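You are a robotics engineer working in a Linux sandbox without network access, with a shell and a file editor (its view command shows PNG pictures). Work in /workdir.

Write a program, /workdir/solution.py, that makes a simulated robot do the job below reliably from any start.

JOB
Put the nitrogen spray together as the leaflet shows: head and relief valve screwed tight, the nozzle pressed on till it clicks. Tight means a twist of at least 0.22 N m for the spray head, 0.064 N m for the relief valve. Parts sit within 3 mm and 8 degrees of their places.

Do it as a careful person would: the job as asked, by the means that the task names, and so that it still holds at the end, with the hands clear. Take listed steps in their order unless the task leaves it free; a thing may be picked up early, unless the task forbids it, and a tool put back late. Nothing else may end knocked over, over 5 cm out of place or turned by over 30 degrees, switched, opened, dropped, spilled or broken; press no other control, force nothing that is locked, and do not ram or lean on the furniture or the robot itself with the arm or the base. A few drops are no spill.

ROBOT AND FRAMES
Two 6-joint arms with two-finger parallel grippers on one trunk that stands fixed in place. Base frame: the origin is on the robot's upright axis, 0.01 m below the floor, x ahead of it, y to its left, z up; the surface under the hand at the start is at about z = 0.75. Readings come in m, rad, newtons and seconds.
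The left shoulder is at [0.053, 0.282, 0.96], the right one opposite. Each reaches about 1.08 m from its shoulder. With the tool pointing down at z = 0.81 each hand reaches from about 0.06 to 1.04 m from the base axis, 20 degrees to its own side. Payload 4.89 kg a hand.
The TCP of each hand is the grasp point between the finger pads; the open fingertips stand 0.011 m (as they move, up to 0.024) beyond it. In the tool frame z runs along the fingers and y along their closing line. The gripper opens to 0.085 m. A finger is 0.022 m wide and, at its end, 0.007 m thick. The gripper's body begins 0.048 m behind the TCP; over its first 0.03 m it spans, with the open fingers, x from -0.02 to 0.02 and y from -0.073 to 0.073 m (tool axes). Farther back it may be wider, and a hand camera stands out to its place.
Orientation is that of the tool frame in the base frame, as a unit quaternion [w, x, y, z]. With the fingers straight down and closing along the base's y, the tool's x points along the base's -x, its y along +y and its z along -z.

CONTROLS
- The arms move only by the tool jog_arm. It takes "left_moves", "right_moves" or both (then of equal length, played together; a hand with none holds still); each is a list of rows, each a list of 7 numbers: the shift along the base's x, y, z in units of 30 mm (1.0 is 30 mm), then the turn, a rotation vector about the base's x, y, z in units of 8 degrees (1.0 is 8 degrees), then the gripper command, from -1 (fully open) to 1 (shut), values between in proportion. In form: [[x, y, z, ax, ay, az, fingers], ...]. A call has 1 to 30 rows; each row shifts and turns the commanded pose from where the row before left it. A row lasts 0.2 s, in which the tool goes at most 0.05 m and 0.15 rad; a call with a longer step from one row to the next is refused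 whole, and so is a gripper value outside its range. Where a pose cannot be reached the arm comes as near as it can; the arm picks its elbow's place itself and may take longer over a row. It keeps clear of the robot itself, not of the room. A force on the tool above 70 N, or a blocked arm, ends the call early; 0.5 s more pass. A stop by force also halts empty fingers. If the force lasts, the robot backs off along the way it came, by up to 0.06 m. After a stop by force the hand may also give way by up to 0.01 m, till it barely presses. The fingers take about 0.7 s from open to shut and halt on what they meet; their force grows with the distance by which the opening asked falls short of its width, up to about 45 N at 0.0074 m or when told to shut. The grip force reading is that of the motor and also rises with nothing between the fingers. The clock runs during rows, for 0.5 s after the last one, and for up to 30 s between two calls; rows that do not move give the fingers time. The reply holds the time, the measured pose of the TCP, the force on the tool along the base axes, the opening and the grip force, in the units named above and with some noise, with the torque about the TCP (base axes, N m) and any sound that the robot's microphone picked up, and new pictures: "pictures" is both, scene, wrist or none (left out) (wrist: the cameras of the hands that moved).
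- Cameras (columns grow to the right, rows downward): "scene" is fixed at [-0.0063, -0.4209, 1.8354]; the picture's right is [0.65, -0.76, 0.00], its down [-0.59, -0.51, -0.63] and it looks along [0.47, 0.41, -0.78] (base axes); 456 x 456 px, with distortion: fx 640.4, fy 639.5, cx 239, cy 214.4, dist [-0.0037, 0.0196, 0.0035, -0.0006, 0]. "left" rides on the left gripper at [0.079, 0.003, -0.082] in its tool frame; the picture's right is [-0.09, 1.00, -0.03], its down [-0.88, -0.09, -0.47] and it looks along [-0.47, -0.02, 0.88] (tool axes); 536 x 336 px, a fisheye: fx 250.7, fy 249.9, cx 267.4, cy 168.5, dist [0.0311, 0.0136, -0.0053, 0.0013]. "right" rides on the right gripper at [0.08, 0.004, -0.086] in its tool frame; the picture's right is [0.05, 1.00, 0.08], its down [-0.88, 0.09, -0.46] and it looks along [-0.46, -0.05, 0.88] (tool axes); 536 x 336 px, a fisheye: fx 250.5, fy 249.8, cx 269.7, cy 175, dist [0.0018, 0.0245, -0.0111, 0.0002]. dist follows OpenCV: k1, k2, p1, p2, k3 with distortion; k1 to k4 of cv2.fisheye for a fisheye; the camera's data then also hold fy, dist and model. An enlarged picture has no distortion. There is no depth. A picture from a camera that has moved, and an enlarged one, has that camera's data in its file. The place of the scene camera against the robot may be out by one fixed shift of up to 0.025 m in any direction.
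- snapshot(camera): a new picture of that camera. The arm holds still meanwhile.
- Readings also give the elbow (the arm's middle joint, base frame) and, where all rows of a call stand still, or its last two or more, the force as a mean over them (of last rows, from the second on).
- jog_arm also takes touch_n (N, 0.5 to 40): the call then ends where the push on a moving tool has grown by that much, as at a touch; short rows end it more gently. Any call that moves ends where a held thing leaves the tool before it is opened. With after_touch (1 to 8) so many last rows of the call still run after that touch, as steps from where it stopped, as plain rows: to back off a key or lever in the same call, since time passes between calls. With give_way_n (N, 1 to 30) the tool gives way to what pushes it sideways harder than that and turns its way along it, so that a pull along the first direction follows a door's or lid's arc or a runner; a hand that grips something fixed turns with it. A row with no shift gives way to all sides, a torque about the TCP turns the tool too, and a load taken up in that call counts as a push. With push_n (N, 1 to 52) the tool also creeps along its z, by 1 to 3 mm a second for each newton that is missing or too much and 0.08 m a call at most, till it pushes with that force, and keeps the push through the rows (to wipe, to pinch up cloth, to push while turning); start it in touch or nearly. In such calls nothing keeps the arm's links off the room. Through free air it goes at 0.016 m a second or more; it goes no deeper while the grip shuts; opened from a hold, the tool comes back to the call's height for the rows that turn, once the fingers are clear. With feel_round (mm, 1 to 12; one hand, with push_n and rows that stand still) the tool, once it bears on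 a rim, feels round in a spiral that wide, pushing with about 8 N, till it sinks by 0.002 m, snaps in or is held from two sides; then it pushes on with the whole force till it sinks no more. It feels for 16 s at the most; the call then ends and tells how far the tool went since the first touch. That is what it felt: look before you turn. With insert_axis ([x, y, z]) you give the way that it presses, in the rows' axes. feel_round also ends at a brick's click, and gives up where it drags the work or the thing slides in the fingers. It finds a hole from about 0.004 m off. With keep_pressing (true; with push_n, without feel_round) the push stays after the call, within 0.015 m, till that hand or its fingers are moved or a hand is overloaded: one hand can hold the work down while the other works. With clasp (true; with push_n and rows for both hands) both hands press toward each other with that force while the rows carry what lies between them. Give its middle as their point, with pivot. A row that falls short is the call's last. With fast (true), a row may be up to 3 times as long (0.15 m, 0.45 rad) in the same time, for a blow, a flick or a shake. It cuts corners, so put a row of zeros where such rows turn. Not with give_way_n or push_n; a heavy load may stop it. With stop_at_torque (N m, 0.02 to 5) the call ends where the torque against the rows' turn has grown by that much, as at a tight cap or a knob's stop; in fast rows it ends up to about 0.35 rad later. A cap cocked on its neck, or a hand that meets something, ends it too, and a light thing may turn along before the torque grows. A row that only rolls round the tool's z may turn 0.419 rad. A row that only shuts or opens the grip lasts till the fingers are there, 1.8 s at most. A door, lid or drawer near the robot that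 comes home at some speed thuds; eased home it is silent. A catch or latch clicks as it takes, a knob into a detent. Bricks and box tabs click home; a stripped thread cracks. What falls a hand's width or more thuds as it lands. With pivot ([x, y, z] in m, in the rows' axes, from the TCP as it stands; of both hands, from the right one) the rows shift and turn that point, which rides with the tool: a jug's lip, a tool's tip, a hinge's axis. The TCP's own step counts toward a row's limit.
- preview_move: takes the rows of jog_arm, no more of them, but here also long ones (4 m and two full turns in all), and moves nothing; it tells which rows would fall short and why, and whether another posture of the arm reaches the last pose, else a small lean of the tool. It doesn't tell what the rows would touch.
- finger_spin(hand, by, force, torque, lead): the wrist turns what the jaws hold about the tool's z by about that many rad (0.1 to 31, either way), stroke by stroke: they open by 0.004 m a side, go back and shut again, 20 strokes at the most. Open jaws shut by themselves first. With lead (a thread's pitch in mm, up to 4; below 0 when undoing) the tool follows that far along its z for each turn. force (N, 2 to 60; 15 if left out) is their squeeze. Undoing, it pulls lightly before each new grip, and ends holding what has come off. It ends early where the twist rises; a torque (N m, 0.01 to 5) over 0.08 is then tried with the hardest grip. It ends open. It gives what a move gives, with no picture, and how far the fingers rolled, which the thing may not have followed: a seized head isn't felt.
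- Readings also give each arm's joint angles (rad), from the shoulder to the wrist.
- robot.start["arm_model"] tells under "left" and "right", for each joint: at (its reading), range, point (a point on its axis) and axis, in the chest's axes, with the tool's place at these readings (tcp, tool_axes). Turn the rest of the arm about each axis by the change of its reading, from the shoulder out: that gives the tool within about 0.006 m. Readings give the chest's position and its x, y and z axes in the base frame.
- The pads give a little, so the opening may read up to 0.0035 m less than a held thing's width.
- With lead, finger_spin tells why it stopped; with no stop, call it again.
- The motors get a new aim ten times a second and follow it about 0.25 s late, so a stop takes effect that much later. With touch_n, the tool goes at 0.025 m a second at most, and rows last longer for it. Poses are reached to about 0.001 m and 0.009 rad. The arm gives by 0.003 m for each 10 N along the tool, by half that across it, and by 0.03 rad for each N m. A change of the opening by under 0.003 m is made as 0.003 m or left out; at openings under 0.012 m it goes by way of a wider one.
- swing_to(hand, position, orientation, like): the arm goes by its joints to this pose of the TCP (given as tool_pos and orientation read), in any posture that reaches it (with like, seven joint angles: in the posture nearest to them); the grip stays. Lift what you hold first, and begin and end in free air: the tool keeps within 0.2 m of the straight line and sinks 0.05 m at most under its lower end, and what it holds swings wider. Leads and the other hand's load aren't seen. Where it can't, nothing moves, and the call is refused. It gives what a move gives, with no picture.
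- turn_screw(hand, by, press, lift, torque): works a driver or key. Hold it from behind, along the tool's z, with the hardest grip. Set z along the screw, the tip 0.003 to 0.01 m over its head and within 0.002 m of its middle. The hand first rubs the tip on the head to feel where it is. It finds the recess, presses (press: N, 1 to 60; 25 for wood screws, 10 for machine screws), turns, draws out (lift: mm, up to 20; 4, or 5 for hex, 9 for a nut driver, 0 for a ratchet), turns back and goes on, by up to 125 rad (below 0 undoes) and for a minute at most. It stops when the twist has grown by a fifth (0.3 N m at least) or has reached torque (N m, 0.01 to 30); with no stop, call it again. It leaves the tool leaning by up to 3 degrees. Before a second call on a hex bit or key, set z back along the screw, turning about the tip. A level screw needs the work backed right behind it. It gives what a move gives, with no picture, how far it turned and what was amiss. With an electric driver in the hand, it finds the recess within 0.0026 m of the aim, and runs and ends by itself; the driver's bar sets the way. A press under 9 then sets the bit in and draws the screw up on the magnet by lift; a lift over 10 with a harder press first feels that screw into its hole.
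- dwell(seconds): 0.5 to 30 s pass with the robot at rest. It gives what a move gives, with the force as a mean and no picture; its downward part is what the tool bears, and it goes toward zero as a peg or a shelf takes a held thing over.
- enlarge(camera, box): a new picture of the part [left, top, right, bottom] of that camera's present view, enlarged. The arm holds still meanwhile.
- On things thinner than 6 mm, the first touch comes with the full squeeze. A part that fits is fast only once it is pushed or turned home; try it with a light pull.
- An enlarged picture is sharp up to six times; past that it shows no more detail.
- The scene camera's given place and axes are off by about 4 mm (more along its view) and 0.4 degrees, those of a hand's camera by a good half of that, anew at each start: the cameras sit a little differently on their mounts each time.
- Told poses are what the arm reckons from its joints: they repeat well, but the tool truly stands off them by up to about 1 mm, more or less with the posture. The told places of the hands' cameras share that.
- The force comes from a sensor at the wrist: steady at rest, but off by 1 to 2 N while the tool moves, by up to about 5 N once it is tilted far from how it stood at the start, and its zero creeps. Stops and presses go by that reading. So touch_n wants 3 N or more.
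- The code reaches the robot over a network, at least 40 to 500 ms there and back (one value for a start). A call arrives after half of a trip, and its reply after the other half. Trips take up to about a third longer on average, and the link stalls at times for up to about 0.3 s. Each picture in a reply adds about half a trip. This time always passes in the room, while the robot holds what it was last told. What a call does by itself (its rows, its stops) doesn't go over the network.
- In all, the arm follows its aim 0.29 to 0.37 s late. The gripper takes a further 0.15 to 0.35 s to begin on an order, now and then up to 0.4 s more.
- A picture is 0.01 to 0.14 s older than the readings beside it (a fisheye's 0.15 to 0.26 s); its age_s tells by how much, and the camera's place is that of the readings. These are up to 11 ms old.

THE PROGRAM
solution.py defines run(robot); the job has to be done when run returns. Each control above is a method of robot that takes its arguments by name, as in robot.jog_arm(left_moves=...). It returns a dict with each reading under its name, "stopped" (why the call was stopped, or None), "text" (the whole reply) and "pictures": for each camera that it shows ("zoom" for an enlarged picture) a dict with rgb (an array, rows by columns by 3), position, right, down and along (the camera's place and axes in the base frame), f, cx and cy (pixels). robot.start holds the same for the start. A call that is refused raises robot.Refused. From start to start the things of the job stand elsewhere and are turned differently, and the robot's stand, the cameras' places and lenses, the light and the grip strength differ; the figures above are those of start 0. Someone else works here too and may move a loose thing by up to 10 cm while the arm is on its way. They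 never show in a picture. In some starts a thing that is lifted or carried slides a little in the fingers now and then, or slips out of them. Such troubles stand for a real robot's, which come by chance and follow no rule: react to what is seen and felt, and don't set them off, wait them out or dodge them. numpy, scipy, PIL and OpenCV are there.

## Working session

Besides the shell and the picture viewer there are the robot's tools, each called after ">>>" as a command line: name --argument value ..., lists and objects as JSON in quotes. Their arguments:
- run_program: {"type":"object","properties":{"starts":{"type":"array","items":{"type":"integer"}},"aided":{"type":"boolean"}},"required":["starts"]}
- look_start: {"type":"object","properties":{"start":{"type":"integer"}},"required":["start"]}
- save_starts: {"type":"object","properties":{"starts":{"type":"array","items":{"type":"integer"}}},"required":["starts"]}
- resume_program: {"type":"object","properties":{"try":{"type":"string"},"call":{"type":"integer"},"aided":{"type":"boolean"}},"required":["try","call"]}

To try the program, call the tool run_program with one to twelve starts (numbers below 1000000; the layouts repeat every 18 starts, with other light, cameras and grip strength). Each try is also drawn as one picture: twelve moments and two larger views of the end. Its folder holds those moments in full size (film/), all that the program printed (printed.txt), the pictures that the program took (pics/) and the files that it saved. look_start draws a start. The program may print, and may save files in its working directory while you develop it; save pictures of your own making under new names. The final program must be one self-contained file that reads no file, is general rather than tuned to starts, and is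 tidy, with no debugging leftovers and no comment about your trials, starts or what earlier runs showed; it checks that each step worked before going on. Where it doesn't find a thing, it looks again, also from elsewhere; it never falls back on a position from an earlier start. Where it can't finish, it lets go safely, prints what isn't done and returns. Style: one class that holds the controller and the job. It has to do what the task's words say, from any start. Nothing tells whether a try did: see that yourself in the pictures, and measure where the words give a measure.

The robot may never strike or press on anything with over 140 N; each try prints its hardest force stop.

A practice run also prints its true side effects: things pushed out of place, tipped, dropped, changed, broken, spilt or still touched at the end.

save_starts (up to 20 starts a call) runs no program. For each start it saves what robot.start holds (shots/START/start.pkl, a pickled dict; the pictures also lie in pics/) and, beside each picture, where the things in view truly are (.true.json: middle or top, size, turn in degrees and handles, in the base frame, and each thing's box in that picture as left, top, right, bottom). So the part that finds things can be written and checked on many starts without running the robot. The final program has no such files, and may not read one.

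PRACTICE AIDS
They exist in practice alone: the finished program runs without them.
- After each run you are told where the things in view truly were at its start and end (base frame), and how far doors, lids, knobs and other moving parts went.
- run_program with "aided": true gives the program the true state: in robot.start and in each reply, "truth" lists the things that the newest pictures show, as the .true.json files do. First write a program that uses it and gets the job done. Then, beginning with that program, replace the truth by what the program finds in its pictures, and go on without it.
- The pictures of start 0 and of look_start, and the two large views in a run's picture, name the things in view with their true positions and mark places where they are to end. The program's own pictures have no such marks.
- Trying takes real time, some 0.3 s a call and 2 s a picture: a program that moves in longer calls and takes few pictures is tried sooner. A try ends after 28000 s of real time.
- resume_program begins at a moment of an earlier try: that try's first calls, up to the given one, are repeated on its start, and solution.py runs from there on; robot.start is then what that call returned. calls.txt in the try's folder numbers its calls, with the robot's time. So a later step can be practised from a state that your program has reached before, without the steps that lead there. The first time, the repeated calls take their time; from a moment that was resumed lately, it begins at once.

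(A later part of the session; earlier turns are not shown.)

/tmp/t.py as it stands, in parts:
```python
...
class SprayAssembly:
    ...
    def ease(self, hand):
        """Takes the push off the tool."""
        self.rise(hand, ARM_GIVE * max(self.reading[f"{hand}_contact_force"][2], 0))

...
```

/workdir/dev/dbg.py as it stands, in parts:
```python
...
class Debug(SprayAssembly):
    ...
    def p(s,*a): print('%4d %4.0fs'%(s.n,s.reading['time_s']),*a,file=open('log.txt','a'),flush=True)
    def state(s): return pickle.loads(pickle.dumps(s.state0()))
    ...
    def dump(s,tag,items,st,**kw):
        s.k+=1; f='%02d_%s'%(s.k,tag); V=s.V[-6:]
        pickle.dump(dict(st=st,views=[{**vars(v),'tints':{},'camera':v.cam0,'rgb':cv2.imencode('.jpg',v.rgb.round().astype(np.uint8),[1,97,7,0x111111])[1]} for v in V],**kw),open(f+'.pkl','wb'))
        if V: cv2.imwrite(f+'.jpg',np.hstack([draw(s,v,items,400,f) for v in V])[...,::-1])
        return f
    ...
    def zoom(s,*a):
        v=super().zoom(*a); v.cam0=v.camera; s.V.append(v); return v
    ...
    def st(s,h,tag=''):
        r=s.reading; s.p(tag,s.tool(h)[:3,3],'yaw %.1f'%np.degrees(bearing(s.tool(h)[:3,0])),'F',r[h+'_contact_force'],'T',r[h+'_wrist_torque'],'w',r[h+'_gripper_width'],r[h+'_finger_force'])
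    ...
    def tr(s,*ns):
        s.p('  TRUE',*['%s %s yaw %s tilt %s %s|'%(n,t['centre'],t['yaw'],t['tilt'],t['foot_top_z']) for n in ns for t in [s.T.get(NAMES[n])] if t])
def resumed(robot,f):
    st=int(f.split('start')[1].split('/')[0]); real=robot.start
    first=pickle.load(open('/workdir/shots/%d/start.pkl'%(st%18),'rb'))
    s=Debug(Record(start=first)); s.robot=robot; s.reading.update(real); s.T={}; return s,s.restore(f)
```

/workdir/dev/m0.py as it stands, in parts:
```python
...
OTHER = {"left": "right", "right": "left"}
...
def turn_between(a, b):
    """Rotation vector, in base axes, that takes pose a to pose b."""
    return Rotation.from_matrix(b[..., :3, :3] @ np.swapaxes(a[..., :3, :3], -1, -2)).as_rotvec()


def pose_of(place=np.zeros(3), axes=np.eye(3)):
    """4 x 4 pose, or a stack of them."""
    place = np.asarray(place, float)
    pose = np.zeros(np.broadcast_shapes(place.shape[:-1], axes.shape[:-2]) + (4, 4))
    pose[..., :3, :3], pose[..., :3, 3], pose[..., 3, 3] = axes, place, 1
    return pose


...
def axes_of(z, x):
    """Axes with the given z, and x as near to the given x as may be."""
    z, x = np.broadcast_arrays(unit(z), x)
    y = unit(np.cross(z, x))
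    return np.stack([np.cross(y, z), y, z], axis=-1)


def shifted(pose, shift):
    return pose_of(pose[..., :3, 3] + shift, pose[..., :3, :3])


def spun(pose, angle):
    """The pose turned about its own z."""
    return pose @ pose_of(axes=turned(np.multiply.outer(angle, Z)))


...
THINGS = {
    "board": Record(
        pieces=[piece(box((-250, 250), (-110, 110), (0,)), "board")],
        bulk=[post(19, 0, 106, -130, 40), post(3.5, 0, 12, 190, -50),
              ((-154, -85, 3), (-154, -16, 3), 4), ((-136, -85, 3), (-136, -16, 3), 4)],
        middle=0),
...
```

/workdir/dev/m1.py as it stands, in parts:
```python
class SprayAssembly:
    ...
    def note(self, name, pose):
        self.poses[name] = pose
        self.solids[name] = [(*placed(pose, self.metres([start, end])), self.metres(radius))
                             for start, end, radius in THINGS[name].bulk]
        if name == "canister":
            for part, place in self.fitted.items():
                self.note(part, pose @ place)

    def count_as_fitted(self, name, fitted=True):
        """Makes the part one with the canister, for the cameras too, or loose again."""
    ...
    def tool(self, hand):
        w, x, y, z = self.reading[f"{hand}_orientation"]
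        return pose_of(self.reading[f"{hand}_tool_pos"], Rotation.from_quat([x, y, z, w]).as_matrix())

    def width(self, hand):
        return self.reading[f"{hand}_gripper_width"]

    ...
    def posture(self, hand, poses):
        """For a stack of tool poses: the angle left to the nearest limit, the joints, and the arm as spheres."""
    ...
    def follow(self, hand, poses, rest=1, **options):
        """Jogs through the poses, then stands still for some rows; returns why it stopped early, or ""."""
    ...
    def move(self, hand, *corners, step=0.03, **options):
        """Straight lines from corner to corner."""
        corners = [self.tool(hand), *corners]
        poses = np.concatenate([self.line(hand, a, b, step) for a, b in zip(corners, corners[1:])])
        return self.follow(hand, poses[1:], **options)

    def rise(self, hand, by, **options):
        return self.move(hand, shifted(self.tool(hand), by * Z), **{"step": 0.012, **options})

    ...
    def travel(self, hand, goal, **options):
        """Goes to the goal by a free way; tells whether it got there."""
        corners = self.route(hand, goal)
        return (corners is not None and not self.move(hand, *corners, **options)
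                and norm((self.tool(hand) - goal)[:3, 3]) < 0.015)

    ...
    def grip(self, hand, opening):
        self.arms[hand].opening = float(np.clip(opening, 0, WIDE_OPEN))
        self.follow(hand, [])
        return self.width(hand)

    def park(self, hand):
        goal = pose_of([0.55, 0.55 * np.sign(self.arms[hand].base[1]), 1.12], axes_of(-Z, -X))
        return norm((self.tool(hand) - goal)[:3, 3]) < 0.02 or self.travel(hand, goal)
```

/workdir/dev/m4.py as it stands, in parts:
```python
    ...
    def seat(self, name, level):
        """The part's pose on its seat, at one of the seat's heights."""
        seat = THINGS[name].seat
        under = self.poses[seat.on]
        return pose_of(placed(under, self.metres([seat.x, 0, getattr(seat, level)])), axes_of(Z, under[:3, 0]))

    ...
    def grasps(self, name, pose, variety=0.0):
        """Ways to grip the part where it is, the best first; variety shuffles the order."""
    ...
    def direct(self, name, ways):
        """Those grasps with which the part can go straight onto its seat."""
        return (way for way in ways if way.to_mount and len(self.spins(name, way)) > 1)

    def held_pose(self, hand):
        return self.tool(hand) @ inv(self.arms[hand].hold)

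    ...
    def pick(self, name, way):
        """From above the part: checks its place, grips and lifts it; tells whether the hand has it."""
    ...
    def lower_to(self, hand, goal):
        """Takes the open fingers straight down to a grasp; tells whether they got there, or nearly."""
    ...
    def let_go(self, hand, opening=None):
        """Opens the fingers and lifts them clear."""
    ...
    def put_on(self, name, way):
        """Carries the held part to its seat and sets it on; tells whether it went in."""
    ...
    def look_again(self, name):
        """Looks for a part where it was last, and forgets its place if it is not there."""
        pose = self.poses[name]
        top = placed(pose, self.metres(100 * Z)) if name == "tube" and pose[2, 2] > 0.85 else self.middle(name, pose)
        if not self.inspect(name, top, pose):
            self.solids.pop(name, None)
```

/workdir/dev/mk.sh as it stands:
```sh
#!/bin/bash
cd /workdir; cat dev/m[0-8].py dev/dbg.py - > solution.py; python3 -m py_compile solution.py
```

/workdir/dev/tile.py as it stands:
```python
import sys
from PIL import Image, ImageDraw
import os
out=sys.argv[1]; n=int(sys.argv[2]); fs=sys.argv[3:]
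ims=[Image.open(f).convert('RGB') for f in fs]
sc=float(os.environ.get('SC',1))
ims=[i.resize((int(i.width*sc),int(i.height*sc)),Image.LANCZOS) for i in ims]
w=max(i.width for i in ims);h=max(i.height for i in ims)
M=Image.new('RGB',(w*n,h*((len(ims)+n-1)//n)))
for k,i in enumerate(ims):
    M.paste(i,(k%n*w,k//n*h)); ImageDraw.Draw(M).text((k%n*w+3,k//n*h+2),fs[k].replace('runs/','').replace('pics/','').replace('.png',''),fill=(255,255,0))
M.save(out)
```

```bash
cd /workdir; for k in 0 3 4; do ls -l --time-style=+%T runs/026_start$k/01_overview.pkl runs/026_start$k/log.txt | awk '{print $6}' | tr '\n' ' '; echo; done; tail -n +9 runs/026_start3/log.txt | head -n -6 | grep -v 'STOP.*torque grew' | cut -c1-150 | head -14; echo; tail -n +9 runs/026_start0/log.txt | grep -v 'STOP.*torque grew\|_track' | cut -c1-150 | awk '/touch/{c++; if(c>3)next} !/touch/{c=0} {print}' | head -75
```

```text
18:12:56 19:15:25 
18:13:11 18:22:16 
18:13:08 18:35:35 
  80  217s 07_pick_ring True right tilt 90 cam -0.0 open 28 m 0.96 moved [-0.3 -0.3 0.0] w 0.0103 41.9
  85  229s 08_aim_ring None can [0.49, 0.69, 0.54] [0.0 0.5] part [0.91] [-0.7 -0.3 0.8] 0.2deg
  93  244s   touch ring [-0.2 0.2 14.7]
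 102  266s 09_inspect_ring True m 0.73 alt 0.00 at [ 0.785 -0.005  0.856] ax [0. 0. 1.] err [0.5 0.4 0.6] tilt 0
 102  266s MOUNTED ring [0.5 -1.0 1.0] cpu 10
 110  292s 10_pick_tube True left tilt -0 cam -1.0 open 30 m 0.95 moved [0.6 -0.1 0.0] w 0.0124 42.1
 113  305s   touch tube [-134.5 -21.5 -20.6]
 115  309s put down tube [ 0.6496 -0.025   0.7526]
 121  323s 11_inspect_tube True m 0.89 alt 0.00 at [ 0.65  -0.024  0.753] ax [0.5  0.86 0.12] err [0.9 1.1 0.0] tilt 83
 128  338s 12_pick_tube True left tilt 35 cam -0.8 open 30 m 0.96 moved [-0.1 0.1 0.0] w 0.0129 42.0
 133  351s 13_aim_tube None can [0.74, 0.81, 0.72] [-0.4 -0.3] part [0.86] [0.9 -0.9 -0.7] 0.3deg
 142  372s   touch tube [0.5 -0.4 0.5]
 151  394s 14_inspect_tube True m 0.69 alt 0.00 at [ 0.787 -0.006  0.775] ax [-0.02  0.02  1.  ] err [1.2 -0.8 2.3] tilt 0
 158  410s 15_pick_tube True right tilt 90 cam -0.0 open 30 m 0.81 moved [0.0 0.3 0.0] w 0.0129 41.7

  81  194s 07_pick_ring True left tilt 90 cam -0.0 open 28 m 0.92 moved [-0.0 0.1 0.0] w 0.0105 44.7
  86  204s 08_aim_ring None can [0.36, 0.59, 0.36] [0.0 -0.4] part [0.96] [0.0 0.0 -0.3] 1.2deg
  90  210s   touch ring [-0.3 -0.3 14.9]
  99  227s 09_inspect_ring True m 0.85 alt 0.00 at [0.609 0.028 0.862] ax [-0.01  0.    1.  ] err [0.0 -0.1 0.3] tilt 0
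  99  227s MOUNTED ring [-1.1 0.2 -0.5] cpu 11
 106  240s 10_pick_tube True left tilt -0 cam -1.0 open 30 m 0.98 moved [0.2 0.1 0.0] w 0.0125 44.6
 109  253s   touch tube [40.5 -79.2 -19.7]
 111  256s put down tube [ 0.6507 -0.0516  0.7615]
 118  277s 11_inspect_tube True m 0.95 alt 0.00 at [ 0.652 -0.052  0.762] ax [0.86 0.5  0.12] err [1.0 -0.1 1.6] tilt 83
 129  302s 12_pick_tube True left tilt 35 cam -0.8 open 30 m 0.96 moved [-0.7 0.3 0.0] w 0.0129 44.9
 134  314s 13_aim_tube None can [0.85, 0.89, 0.88] [-0.3 0.2] part [0.9] [-1.3 0.6 1.7] 0.7deg
 138  325s   touch tube [-0.2 -0.1 0.1]
 147  343s 14_inspect_tube True m 0.85 alt 0.00 at [0.61  0.027 0.781] ax [-0.    0.01  1.  ] err [0.1 0.3 0.6] tilt 0
 147  343s MOUNTED tube [0.3 -0.8 0.1] cpu 13
 154  357s 15_pick_head True left tilt 90 cam -0.0 open 72 m 0.75 moved [-0.3 0.2 0.0] w 0.0558 44.4
 159  367s 16_aim_head None can [0.7, 0.75, 0.87] [0.8 0.1] part [0.65] [0.0 -0.3 0.3] 0.4deg
 163  375s   touch head [-0.0 -0.1 -0.1]
 172  391s 17_inspect_head True m 0.75 alt 0.00 at [0.612 0.027 0.874] ax [-0.01  0.    1.  ] err [0.2 -0.1 3.3] tilt 0
 172  391s MOUNTED head [-1.3 0.0 1.1] cpu 14
 180  416s   twist False 175 of 175 z 170.4 [0.6 -0.5 -1.2] F [0.5, -0.8, 15.7] T [0.51, 0.06, 0.01] w 0.0534
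 191  449s   twist False 180 of 180 z 169.3 [2.0 -0.9 -1.4] F [0.7, -0.4, 15.0] T [0.31, -0.04, -0.04] w 0.0534
 205  483s   twist False 185 of 185 z 168.3 [1.9 -1.1 -1.0] F [4.5, -2.3, 14.9] T [-0.43, -0.1, 0.03] w 0.0534
 215  504s   twist True 57 of 175 z 167.4 [1.1 -0.3 -0.3] F [1.2, 0.5, -0.4] T [-0.14, 0.11, -0.03] w 0.0534
 223  521s   twist True 1 of 12 z 166.6 [0.7 0.1 -1.5] F [-1.3, -0.3, 2.2] T [-0.08, -0.03, -0.03] w 0.0534
 227  526s SCREWED True
 233  536s 23_inspect_head True m 0.73 alt 0.00 at [0.609 0.024 0.868] ax [-0. -0.  1.] err [-0.9 -0.2 2.0] tilt 0
 233  536s home? [-1.2 0.2 1.1]
 233  536s   TRUE canister [0.61, 0.023, 0.818] yaw -98.0 tilt 0 [0.758, 0.877]| head [0.612, 0.019, 0.894] yaw -158.0 tilt 0 [0.867, 0.922]| head [0.
 241  555s 24_pick_valve True left tilt 35 cam -0.8 open 36 m 0.72 moved [-2.0 0.9 0.0] w 0.0175 45.3
 246  568s 25_aim_valve None can [0.46, 0.65, 0.72] [1.6 -0.2] part [0.79] [-0.9 0.7 1.3] 2.8deg
 251  576s   no touch valve [0.2 0.4 -3.7]
 260  594s 26_inspect_valve True m 0.76 alt 0.00 at [0.627 0.031 0.916] ax [ 0.01 -0.    1.  ] err [0.4 0.1 1.2] tilt 0
 260  594s MOUNTED valve [-0.3 0.3 -3.3] cpu 16
 270  632s   twist False 330 of 330 z 190.7 [0.2 -0.2 -1.0] F [-2.1, 0.6, 9.3] T [0.05, 0.05, -0.01] w 0.0175
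 281  670s   twist False 330 of 330 z 189.7 [0.3 0.2 -1.0] F [3.0, -0.3, 7.4] T [-0.07, -0.01, 0.02] w 0.0175
 292  716s   twist False 325 of 325 z 188.3 [0.7 0.1 -1.3] F [-0.6, -1.4, 7.6] T [-0.06, -0.09, 0.0] w 0.0175
 301  739s   twist True 73 of 325 z 186.3 [-0.1 -0.2 -0.2] F [-0.5, -1.2, -0.2] T [0.06, -0.06, -0.05] w 0.0175
 312  765s   twist False 12 of 12 z 187.7 [0.9 -0.7 -1.0] F [-0.9, -0.7, 14.9] T [0.0, 0.07, 0.05] w 0.0175
 320  776s   twist True 1 of 325 z 186.2 [0.2 -0.6 -0.3] F [-0.6, -1.3, 0.6] T [0.04, -0.04, -0.03] w 0.0175
 333  799s   twist True 12 of 12 z 187.1 [0.5 -0.4 -1.5] F [-2.1, 1.1, 0.5] T [-0.18, -0.17, 0.02] w 0.0175
 337  805s SCREWED True
 343  814s 34_inspect_valve True m 0.78 alt 0.00 at [0.631 0.029 0.914] ax [0.01 0.   1.  ] err [-0.2 0.4 1.7] tilt 0
 343  814s home? [-0.2 0.2 0.4]
 343  814s   TRUE canister [0.614, 0.023, 0.818] yaw -100.0 tilt 0 [0.758, 0.877]| head [0.616, 0.019, 0.894] yaw -161.0 tilt 0 [0.867, 0.922]| valve 
 353  837s 35_pick_nozzle True left tilt 35 cam -0.8 open 30 m 0.76 moved [-0.0 -0.5 0.0] w 0.0129 44.8
 359  854s 36_aim_nozzle None can [0.57, 0.72, 0.81] [0.1 0.3] part [0.69] [-2.1 -0.0 1.7] 6.7deg
 368  867s   touch nozzle [-0.9 -0.2 5.2]
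 373  872s 37_aim_nozzle None can [0.53, 0.76, 0.82] [-0.2 -0.4] part [0.7] [0.9 0.4 -0.9] 0.8deg
 382  884s   touch nozzle [-0.7 0.1 3.5]
 390  894s   touch nozzle [-0.2 0.5 3.8]
 398  904s   touch nozzle [-0.4 1.2 3.1]
 414  923s 38_aim_nozzle None can [0.57, 0.76, 0.83] [0.3 0.1] part [0.73] [0.6 -0.4 -0.8] 1.1deg
 423  935s   touch nozzle [-0.2 -0.2 3.5]
 431  945s   touch nozzle [0.1 0.5 3.6]
 438  954s   touch nozzle [-0.4 -0.0 3.5]
 449  967s 39_aim_nozzle None can [0.56, 0.77, 0.82] [0.2 0.5] part [0.69] [0.3 0.2 0.3] 3.0deg
 458  979s   touch nozzle [-0.3 0.0 3.4]
 466  989s   touch nozzle [-0.3 -0.3 2.7]
 474 1000s   touch nozzle [-0.2 -1.2 2.7]
 489 1017s 40_aim_nozzle None can [0.56, 0.71, 0.82] [-0.2 -0.3] part [0.71] [-0.8 0.6 -0.0] 3.5deg
 492 1023s   touch nozzle [-0.5 -0.1 3.3]
 500 1033s   touch nozzle [-0.5 -0.2 3.5]
 504 1038s   touch nozzle [-0.1 -0.3 4.5]
 525 1063s 41_aim_nozzle None can [0.57, 0.76, 0.82] [0.2 -0.0] part [0.69] [0.8 -0.7 -0.2] 2.9deg
 530 1070s   touch nozzle [0.1 -0.7 2.7]
 537 1079s   touch nozzle [0.1 -0.3 2.8]
 540 1083s   touch nozzle [0.5 -0.1 3.6]
 561 1127s put down nozzle [ 0.6469 -0.0665  0.7647]
 569 1148s 42_inspect_nozzle True m 0.65 alt 0.00 at [ 0.648 -0.067  0.765] ax [-0.51 -0.86 -0.  ] err [0.5 -0.4 0.2] tilt 90
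 576 1162s 43_pick_nozzle True right tilt 48 cam -0.7 open 30 m 0.64 moved [0.7 0.2 0.0] w 0.0129 44.7
 582 1179s 44_aim_nozzle None can [0.53, 0.65, 0.78] [-0.5 0.5] part [0.75] [-0.4 0.5 -0.3] 0.0deg
 591 1192s   touch nozzle [-0.1 0.2 3.4]
 596 1197s 45_aim_nozzle None can [0.48, 0.67, 0.76] [-0.1 -0.1] part [0.77] [0.1 -0.1 -0.3] 0.5deg
 600 1203s   touch nozzle [-0.0 0.3 3.9]
 602 1206s   touch nozzle [0.2 0.1 3.5]
```

```bash
cd /workdir; python3 dev/tile.py view/a.png 2 runs/026_start0/{08,13,16,25,36,44}_aim*.jpg
```

```text
(no output)
```

View /workdir/view/a.png

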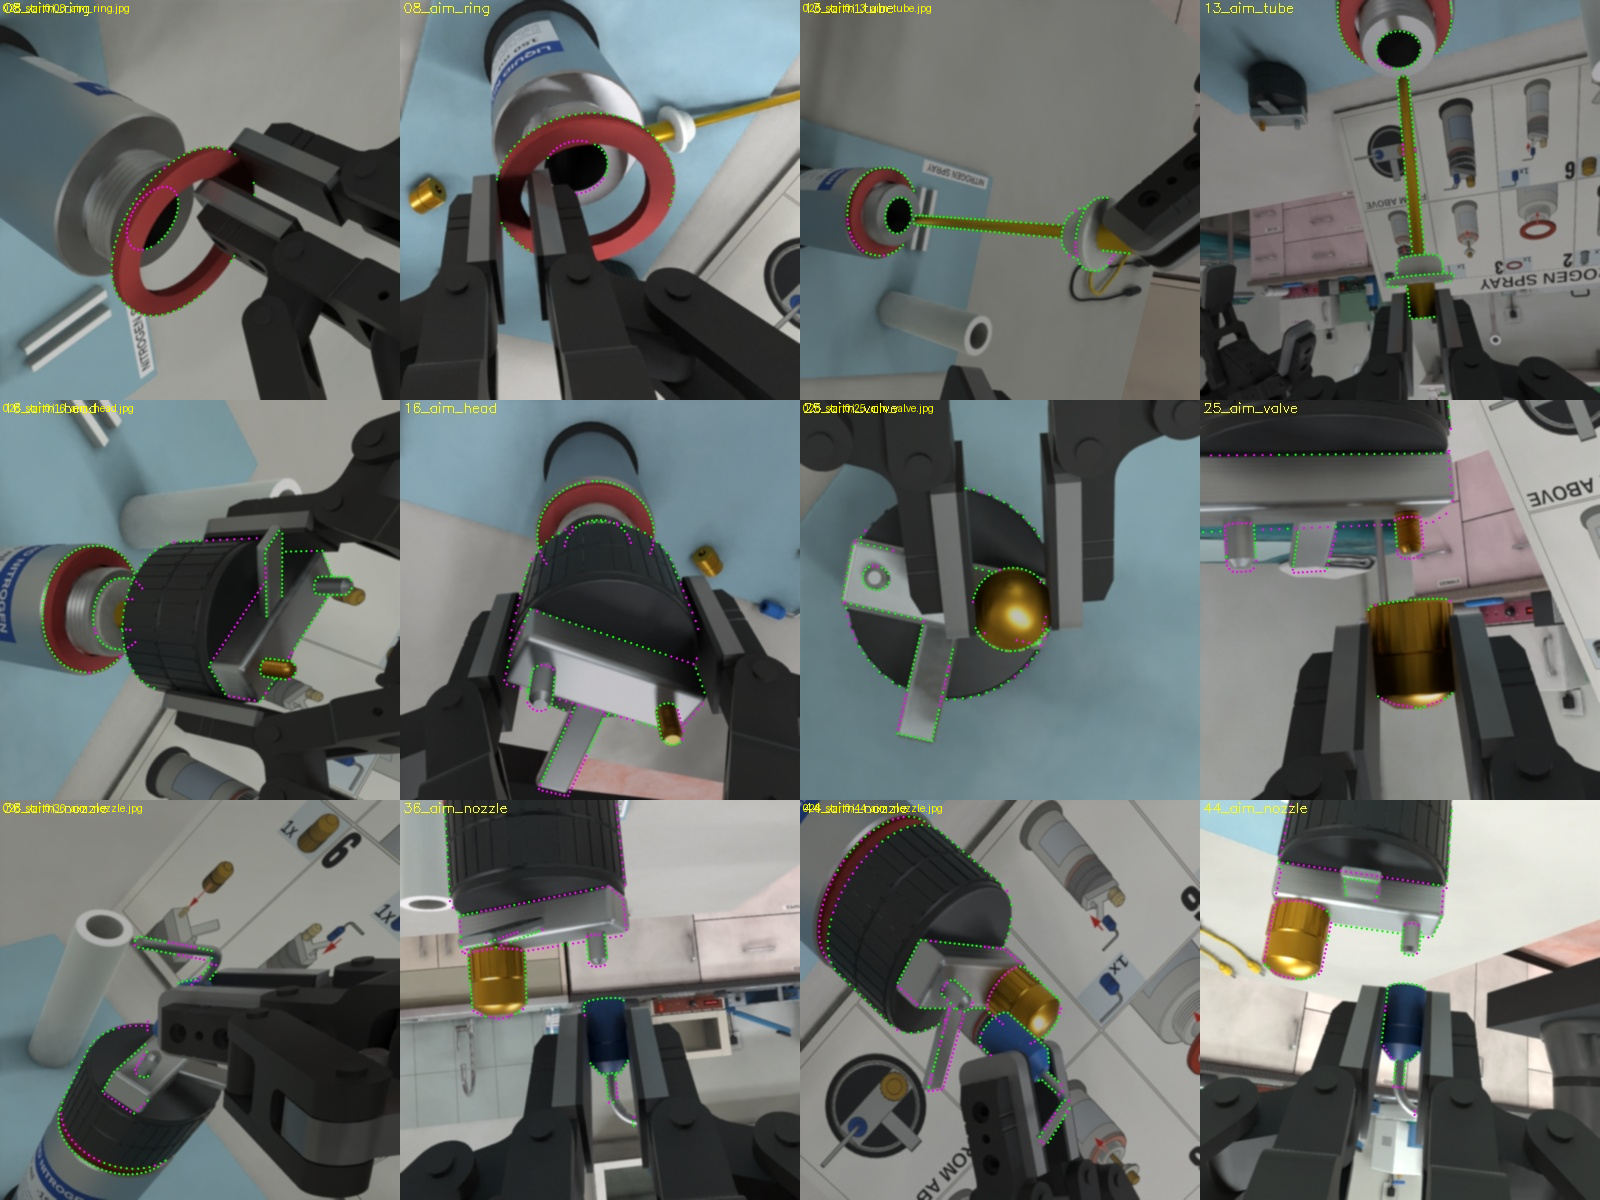

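```bash
cd /workdir; dev/mk.sh <<'E'

def run(robot):
  s,d=resumed(robot,'024_start0/07_pick_ring.pkl')
  try:
    s.rise('left',.05); s.park('left')
    s.solids['can0']=s.solids.pop('canister'); THINGS['canister'].bulk=[]; THINGS['canister'].pieces=[]
    H=s.poses['head']; H=pose_of(H[:3,3],axes_of(Z,H[:3,0])); s.note('head',H); s.note('canister',shifted(H,-.11*Z)); s.count_as_fitted('head')
    n='nozzle'; ways=s.grasps(n,s.poses[n]); way=next(s.direct(n,ways)); h=way.hand
    s.park(OTHER[h]); s.grip(h,way.opening); s.travel(h,shifted(s.poses[n]@way.hold,.05*Z),rest=5); s.pick(n,way)
    THINGS[n].seat.loose=52; THINGS[n].seat.mouth=58
    s.p(s.put_on(n,way),'yaw',np.degrees(turn_between(s.seat(n,'home'),s.held_pose(h))))
    def lv(): return ((s.held_pose(h)-s.poses['head'])[2,3]/s.scale*1000).round(1)
    P=s.seat(n,'loose')[:3,3]; s.zoom(h,P,.06); s.zoom(OTHER[h],P,.06); s.tr('nozzle','head'); pickle.dump(s.state(),open('state_%d.pkl'%s.n,'wb'))
    for k in range(30):
        s.rise(h,-.0008,rest=3); s.p(lv(),s.reading[h+'_contact_force'],s.reading[h+'_wrist_torque'],s.width(h))
        if k%3==2: s.zoom(h,P,.06); s.tr('nozzle')
        if s.sounds or s.reading[h+'_contact_force'][2]>50 or lv()<41: break
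    s.ease(h); s.let_go(h); s.zoom(h,P,.08); s.zoom(OTHER[h],P,.08); s.tr('nozzle','head')
  except Exception: s.p(traceback.format_exc(limit=-2))
  print(open('log.txt').read())
E
```

```text
(no output)
```

>>> resume_program --try "022_start0" --call 77 --aided true

```text
start 0: the program ran to its end; ended at 278 s after 67 calls; force stops 0; side effects: the hand isn't clear of cryo nozzle; picture: runs/027_start0/film.png
truly, at the start (base frame, m): sealing ring middle [0.613, 0.172, 0.768], turned -94.0 degrees; dip tube middle [0.736, 0.024, 0.765], turned -65.0 degrees; spray head middle [0.711, -0.143, 0.785], turned 67.0 degrees; relief valve middle [0.562, -0.084, 0.766], turned -128.0 degrees; spray nozzle middle [0.539, -0.177, 0.762], turned -11.0 degrees; spray canister middle [0.61, 0.028, 0.818], turned -95.0 degrees; nitrogen spray board middle [0.649, 0.025, 0.804], turned -95.0 degrees
truly, at the end (base frame, m): sealing ring middle [0.614, 0.172, 0.768], turned -94.0 degrees; dip tube middle [0.737, 0.022, 0.765], turned -65.0 degrees; spray head middle [0.713, -0.143, 0.785], turned 63.0 degrees; spray nozzle middle [0.737, -0.119, 0.827], turned 46.0 degrees; spray canister middle [0.61, 0.028, 0.818], turned -95.0 degrees; nitrogen spray board middle [0.65, 0.025, 0.804], turned -95.0 degrees; nitrogen spray leaflet middle [0.908, 0.057, 0.876], turned -97.0 degrees; red lead middle [0.518, -0.483, 0.753]; blue lead middle [0.59, -0.515, 0.753]
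 2 [0.811, 0.859]| head [0.711, -0.143, 0.785] yaw 67.0 tilt 0 [0.758, 0.813]|
  29  232s 53.5 [-1.3, -1.7, -0.2] [0.09, -0.15, 0.22] 0.0129
  30  234s 53.6 [-1.2, -1.4, 2.4] [0.03, -0.22, 0.2] 0.0129
  31  235s 53.5 [-1.4, -1.7, 4.3] [0.05, -0.24, 0.24] 0.0129
  32  235s   TRUE nozzle [0.732, -0.117, 0.835] yaw 51.0 tilt 2 [0.811, 0.859]|
  33  237s 53.2 [-1.1, -1.1, 5.7] [0.0, -0.21, 0.16] 0.0129
  34  239s 52.9 [-1.0, -1.2, 6.3] [0.03, -0.19, 0.17] 0.0129
  35  240s 52.5 [-0.8, -1.1, 7.1] [-0.02, -0.24, 0.14] 0.0129
  36  240s   TRUE nozzle [0.732, -0.117, 0.834] yaw 51.0 tilt 2 [0.81, 0.858]|
  37  242s 52.4 [-0.9, -1.7, 7.5] [0.02, -0.27, 0.2] 0.0129
  38  244s 52.0 [-1.1, -1.5, 9.0] [0.03, -0.25, 0.2] 0.0129
  39  245s 51.9 [-0.9, -1.3, 9.7] [0.01, -0.23, 0.18] 0.0129
  40  245s   TRUE nozzle [0.732, -0.117, 0.834] yaw 51.0 tilt 2 [0.809, 0.858]|
  41  247s 50.9 [-0.6, -2.2, 9.6] [0.08, -0.22, 0.25] 0.0129
  42  249s 50.9 [-0.6, -1.8, 11.0] [0.04, -0.22, 0.21] 0.0129
  43  250s 50.9 [-0.8, -1.9, 10.9] [0.06, -0.25, 0.24] 0.0129
  44  250s   TRUE nozzle [0.732, -0.117, 0.833] yaw 51.0 tilt 1 [0.808, 0.857]|
  45  252s 50.7 [-0.9, -1.8, 12.0] [0.04, -0.26, 0.23] 0.0129
  46  253s 50.7 [-1.1, -1.3, 13.5] [0.01, -0.28, 0.22] 0.0129
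  47  255s 50.7 [-1.0, -1.4, 13.8] [0.01, -0.27, 0.21] 0.0129
  48  255s   TRUE nozzle [0.732, -0.117, 0.832] yaw 51.0 tilt 1 [0.808, 0.856]|
  49  257s 50.6 [-1.4, -1.6, 15.0] [0.02, -0.33, 0.26] 0.0129
  50  258s 50.3 [-1.4, -1.1, 16.3] [-0.02, -0.34, 0.22] 0.0129
  51  260s 50.3 [-1.4, -1.3, 17.0] [0.01, -0.33, 0.24] 0.0129
  52  260s   TRUE nozzle [0.732, -0.117, 0.832] yaw 51.0 tilt 1 [0.808, 0.856]|
  53  262s 50.0 [-1.7, -1.0, 18.1] [-0.03, -0.38, 0.24] 0.0129
  54  263s 49.7 [-1.5, -1.2, 20.0] [-0.02, -0.35, 0.24] 0.0129
  55  265s 49.7 [-1.8, -0.9, 20.5] [-0.06, -0.39, 0.21] 0.0129
  56  265s   TRUE nozzle [0.732, -0.117, 0.831] yaw 51.0 tilt 1 [0.807, 0.855]|
  57  267s 49.5 [-1.8, -1.0, 21.6] [-0.06, -0.43, 0.25] 0.0129
  58  268s 49.5 [-1.7, -1.0, 21.8] [-0.09, -0.44, 0.22] 0.0129
  59  270s 49.2 [-1.9, -1.2, 23.8] [-0.05, -0.45, 0.27] 0.0129
  60  270s   TRUE nozzle [0.732, -0.117, 0.831] yaw 51.0 tilt 1 [0.807, 0.855]|
  61  272s 48.5 [-1.8, -0.6, 24.5] [-0.11, -0.47, 0.21] 0.0129
  62  273s TEXT ['heard: snap']
  62  273s 44.9 [-1.8, -1.5, 19.8] [-0.05, -0.51, 0.26] 0.0129
  67  278s   TRUE nozzle [0.737, -0.119, 0.827] yaw 46.0 tilt 1 [0.803, 0.851]| head [0.713, -0.143, 0.785] yaw 63.0 tilt 0 [0.758, 0.813]|
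```

```bash
cd /workdir; head -8 runs/027_start0/log.txt | cut -c1-200; F=($(ls runs/027_start0/pics/*zoom.png)); n=${#F[@]}; SC=0.75 python3 dev/tile.py view/a.png 4 ${F[n-12]} ${F[n-11]} ${F[n-10]} ${F[n-7]} ${F[n-3]} ${F[n-2]} ${F[n-1]}
```

```text
  15  210s 01_pick_nozzle True left tilt 35 cam -0.8 open 30 m 0.81 moved [-0.5 0.0 0.0] w 0.0129 45.1
  20  221s 02_aim_nozzle None can [0.52, 0.67, 0.78] [-0.2 0.1] part [0.74] [-1.3 -0.3 2.3] 3.4deg
  26  230s   touch nozzle [0.2 -0.3 1.4]
  26  230s True yaw [ -0.1662   0.4582 -19.9759]
  28  230s   TRUE nozzle [0.733, -0.117, 0.835] yaw 51.0 tilt 2 [0.811, 0.859]| head [0.711, -0.143, 0.785] yaw 67.0 tilt 0 [0.758, 0.813]|
  29  232s 53.5 [-1.3, -1.7, -0.2] [0.09, -0.15, 0.22] 0.0129
  30  234s 53.6 [-1.2, -1.4, 2.4] [0.03, -0.22, 0.2] 0.0129
  31  235s 53.5 [-1.4, -1.7, 4.3] [0.05, -0.24, 0.24] 0.0129
```

View /workdir/view/a.png

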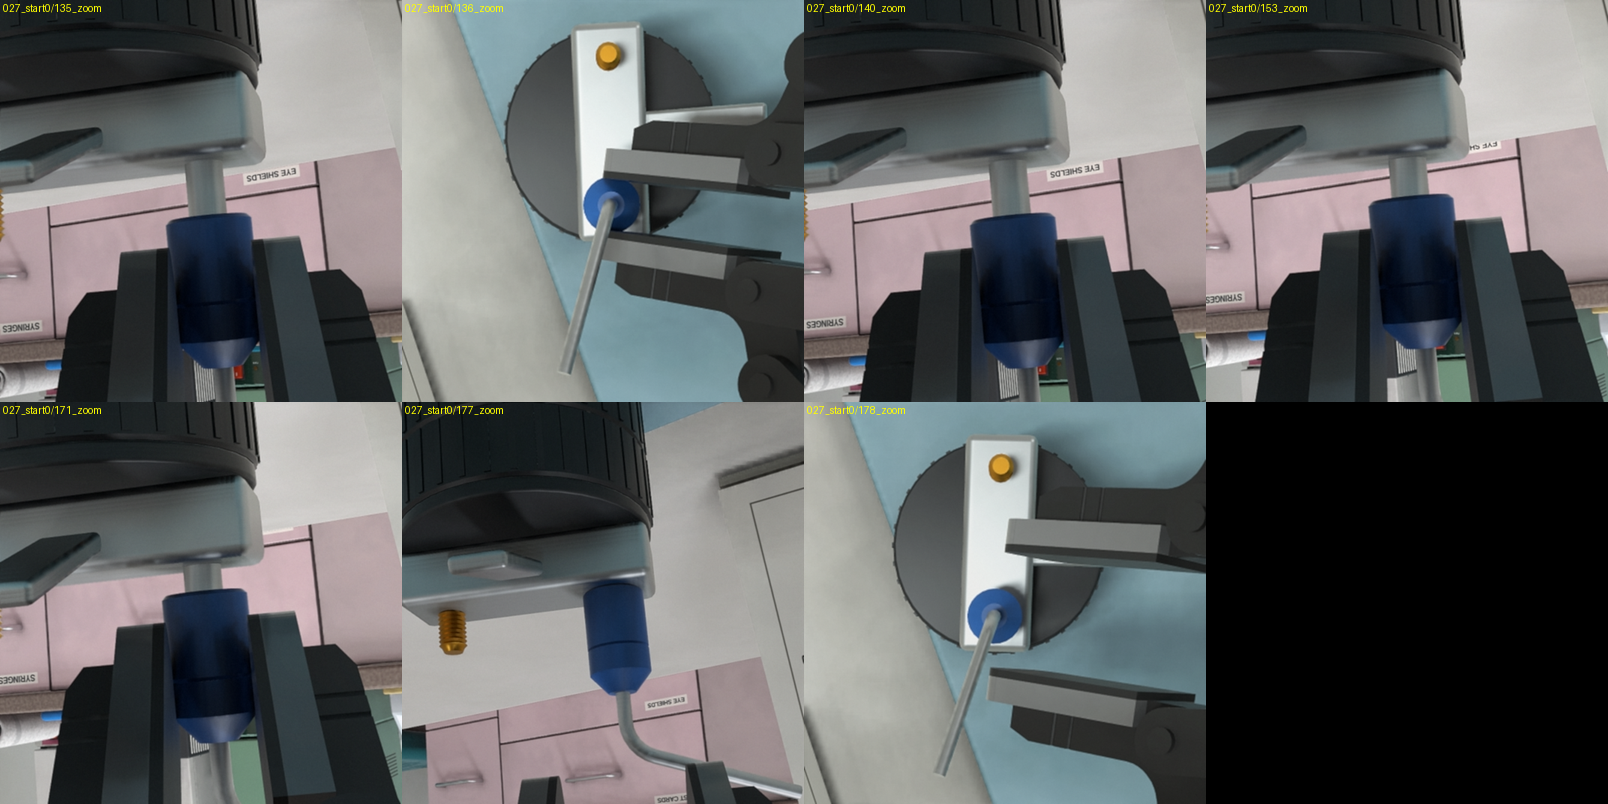

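```bash
cd /workdir; dev/mk.sh <<'E'

def run(robot):
  s,d=resumed(robot,'027_start0/state_28.pkl')
  try:
    THINGS['canister'].bulk=[]; THINGS['canister'].pieces=[]; n='nozzle'; h='left'; P=s.seat(n,'loose')[:3,3]
    s.st(h); s.ease(h); s.st(h); N=s.held_pose(h); s.arms[h].held=None; s.grip(h,.024); s.move(h,shifted(s.tool(h),-.05*s.tool(h)[:3,2]),step=.01); s.note(n,N)
    s.zoom('right',P,.08); s.tr('nozzle','head'); s.look_again(n); s.park('right'); N=s.poses[n]; s.p(np.degrees(turn_between(s.seat(n,'home'),N)))
    s.grip(h,.02); G=spun(pose_of(N[:3,3]+(.0228+.0238)*Z,axes_of(-Z,N[:3,0])),np.array([0,pi])); g=G[s.posture(h,G).slack.argmax()]
    s.p(s.travel(h,shifted(g,.05*Z))); s.lower_to(h,g); s.zoom(h,P+.02*Z,.08); s.grip(h,0); s.st(h); s.zoom(h,P+.02*Z,.08); s.tr('nozzle','head')
    for k in range(3):
        s.follow(h,spun(s.tool(h),radians([-1,-2,-3])),rest=4); s.st(h); s.zoom(h,P+.02*Z,.08); s.tr('nozzle','head')
    for f in (12,20,28,36,44):
        s.follow(h,[],rest=6,push_n=f); s.st(h,f); s.zoom(h,P+.02*Z,.08); s.tr('nozzle')
    for k in range(4):
        s.follow(h,spun(s.tool(h),radians([-1,-2,-3])),rest=4,push_n=25); s.st(h); s.zoom(h,P+.02*Z,.08); s.tr('nozzle','head')
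    s.ease(h); s.st(h); s.let_go(h,.02); s.zoom(h,P,.08); s.tr('nozzle','head')
  except Exception: s.p(traceback.format_exc(limit=-2))
  print(open('log.txt').read()[-300:])
E
```

```text
(no output)
```

>>> resume_program --try "027_start0" --call 116 --aided true

```text
start 0: the program ran to its end; ended at 316 s after 47 calls; force stops 0; side effects: the hand isn't clear of cryo nozzle; picture: runs/028_start0/film.png
truly, at the start (base frame, m): sealing ring middle [0.613, 0.172, 0.768], turned -94.0 degrees; dip tube middle [0.736, 0.024, 0.765], turned -65.0 degrees; spray head middle [0.711, -0.143, 0.785], turned 67.0 degrees; relief valve middle [0.562, -0.084, 0.766], turned -128.0 degrees; spray nozzle middle [0.539, -0.177, 0.762], turned -11.0 degrees; spray canister middle [0.61, 0.028, 0.818], turned -95.0 degrees; nitrogen spray board middle [0.649, 0.025, 0.804], turned -95.0 degrees
truly, at the end (base frame, m): sealing ring middle [0.614, 0.172, 0.768], turned -94.0 degrees; dip tube middle [0.737, 0.022, 0.765], turned -65.0 degrees; spray head middle [0.712, -0.145, 0.785], turned 70.0 degrees; relief valve middle [0.561, -0.083, 0.766], turned 153.0 degrees; spray nozzle middle [0.728, -0.115, 0.827], turned 71.0 degrees; spray canister middle [0.61, 0.028, 0.818], turned -95.0 degrees; nitrogen spray board middle [0.65, 0.025, 0.804], turned -95.0 degrees; nitrogen spray leaflet middle [0.908, 0.057, 0.876], turned -97.0 degrees; red plug middle [0.535, -0.591, 0.756], turned 163.0 degrees; red plug middle [0.491, -0.588, 0.756], turned 154.0 degrees; blue lead middle [0.59, -0.515, 0.753]; blue plug middle [0.555, -0.633, 0.756], turned 8.0 degrees; red lead middle [0.518, -0.483, 0.753]; blue plug middle [0.674,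 -0.594, 0.756], turned 82.0 degrees
 [0.712, -0.145, 0.785] yaw 69.0 tilt 0 [0.757, 0.813]|
  44  312s  [ 0.7232 -0.1302  0.8489] yaw 72.0 F [-0.9, -0.2, 12.2] T [0.01, 0.01, -0.02] w 0.0039 40.5
  47  316s   TRUE nozzle [0.728, -0.115, 0.827] yaw 71.0 tilt 0 [0.803, 0.851]| head [0.712, -0.145, 0.785] yaw 70.0 tilt 0 [0.758, 0.813]|
```

```bash
cd /workdir; cut -c1-170 runs/028_start0/log.txt; F=($(ls runs/028_start0/pics/*zoom.png)); n=${#F[@]}; SC=0.75 python3 dev/tile.py view/a.png 4 ${F[n-15]} ${F[n-14]} ${F[n-11]} ${F[n-9]} ${F[n-8]} ${F[n-6]} ${F[n-2]} ${F[n-1]}
```

```text
   0  245s  [ 0.7045 -0.1176  0.8366] yaw 148.5 F [-0.9, -1.3, 9.7] T [0.01, -0.23, 0.18] w 0.0129 44.7
   1  246s  [ 0.7046 -0.1177  0.8367] yaw 148.5 F [-0.7, -2.0, 4.4] T [0.06, -0.24, 0.22] w 0.0129 44.5
   4  250s   TRUE nozzle [0.732, -0.117, 0.834] yaw 51.0 tilt 2 [0.809, 0.858]| head [0.711, -0.143, 0.785] yaw 67.0 tilt 0 [0.758, 0.813]|
  11  266s 01_inspect_nozzle True m 0.87 alt 0.00 at [ 0.723 -0.129  0.811] ax [ 0.04 -0.    1.  ] err [0.9 -0.5 0.2] tilt 2
  12  270s [ -0.245    2.0801 -16.4616]
  14  278s True
  18  283s  [ 0.7224 -0.1295  0.8577] yaw 50.7 F [-1.1, 0.6, 0.0] T [0.02, -0.05, 0.0] w 0.0039 39.9
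  19  283s   TRUE nozzle [0.732, -0.117, 0.834] yaw 51.0 tilt 1 [0.809, 0.858]| head [0.711, -0.143, 0.785] yaw 67.0 tilt 0 [0.758, 0.813]|
  20  286s  [ 0.7223 -0.1294  0.8579] yaw 53.7 F [-1.1, 0.1, 0.1] T [0.0, -0.13, -0.01] w 0.0039 40.2
  21  286s   TRUE nozzle [0.732, -0.117, 0.834] yaw 54.0 tilt 1 [0.81, 0.858]| head [0.711, -0.143, 0.785] yaw 67.0 tilt 0 [0.758, 0.813]|
  22  288s  [ 0.7222 -0.1295  0.8579] yaw 56.9 F [-0.6, 0.1, 2.7] T [0.01, -0.05, 0.0] w 0.0039 40.3
  23  288s   TRUE nozzle [0.731, -0.116, 0.834] yaw 57.0 tilt 1 [0.81, 0.858]| head [0.711, -0.143, 0.785] yaw 67.0 tilt 0 [0.758, 0.813]|
  24  290s  [ 0.7222 -0.1295  0.858 ] yaw 60.0 F [-0.5, 0.1, 2.1] T [0.01, -0.03, -0.01] w 0.0039 40.2
  25  290s   TRUE nozzle [0.73, -0.116, 0.834] yaw 60.0 tilt 1 [0.81, 0.858]| head [0.711, -0.143, 0.785] yaw 67.0 tilt 0 [0.758, 0.813]|
  26  293s 12 [ 0.7224 -0.1297  0.8563] yaw 60.0 F [-2.8, 1.8, 11.7] T [0.0, -0.07, -0.01] w 0.0039 41.0
  27  293s   TRUE nozzle [0.73, -0.116, 0.832] yaw 60.0 tilt 1 [0.808, 0.856]|
  28  295s 20 [ 0.7227 -0.1299  0.855 ] yaw 59.8 F [-3.8, 3.1, 19.3] T [0.02, 0.04, -0.03] w 0.0039 40.6
  29  295s   TRUE nozzle [0.73, -0.116, 0.831] yaw 61.0 tilt 2 [0.807, 0.855]|
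  30  297s TEXT ['heard: snap']
  30  297s 28 [ 0.7226 -0.13    0.8504] yaw 60.0 F [-6.4, 4.2, 28.0] T [0.21, 0.1, 0.0] w 0.0039 41.2
  31  297s   TRUE nozzle [0.73, -0.116, 0.827] yaw 61.0 tilt 2 [0.803, 0.851]|
  32  299s 36 [ 0.7231 -0.1299  0.8493] yaw 60.0 F [-8.6, 5.5, 36.4] T [0.25, 0.14, 0.0] w 0.0039 41.0
  33  299s   TRUE nozzle [0.731, -0.116, 0.827] yaw 61.0 tilt 2 [0.803, 0.851]|
  34  301s 44 [ 0.723  -0.1298  0.849 ] yaw 60.0 F [-9.1, 4.9, 44.5] T [0.24, 0.01, 0.02] w 0.0039 40.3
  35  301s   TRUE nozzle [0.731, -0.116, 0.827] yaw 61.0 tilt 1 [0.803, 0.851]|
  36  304s  [ 0.7232 -0.1298  0.8489] yaw 63.1 F [-3.8, 1.7, 24.0] T [0.23, -0.03, 0.0] w 0.0039 40.5
  37  304s   TRUE nozzle [0.73, -0.116, 0.827] yaw 63.0 tilt 1 [0.803, 0.851]| head [0.712, -0.144, 0.785] yaw 68.0 tilt 0 [0.757, 0.813]|
  38  306s  [ 0.7232 -0.13    0.8489] yaw 65.8 F [-4.0, 2.6, 25.2] T [0.16, -0.04, 0.0] w 0.0039 40.7
  39  306s   TRUE nozzle [0.73, -0.116, 0.827] yaw 65.0 tilt 1 [0.803, 0.851]| head [0.712, -0.144, 0.785] yaw 68.0 tilt 0 [0.757, 0.813]|
  40  308s  [ 0.7232 -0.1302  0.8489] yaw 68.8 F [-3.5, 1.0, 25.5] T [0.23, 0.0, -0.03] w 0.0039 40.8
  41  308s   TRUE nozzle [0.729, -0.116, 0.827] yaw 68.0 tilt 1 [0.803, 0.851]| head [0.712, -0.144, 0.785] yaw 69.0 tilt 0 [0.757, 0.813]|
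  42  311s  [ 0.7234 -0.1302  0.8489] yaw 71.6 F [-3.1, 1.7, 25.1] T [0.16, 0.11, -0.03] w 0.0039 40.8
  43  311s   TRUE nozzle [0.729, -0.115, 0.827] yaw 70.0 tilt 1 [0.803, 0.851]| head [0.712, -0.145, 0.785] yaw 69.0 tilt 0 [0.757, 0.813]|
  44  312s  [ 0.7232 -0.1302  0.8489] yaw 72.0 F [-0.9, -0.2, 12.2] T [0.01, 0.01, -0.02] w 0.0039 40.5
  47  316s   TRUE nozzle [0.728, -0.115, 0.827] yaw 71.0 tilt 0 [0.803, 0.851]| head [0.712, -0.145, 0.785] yaw 70.0 tilt 0 [0.758, 0.813]|
```

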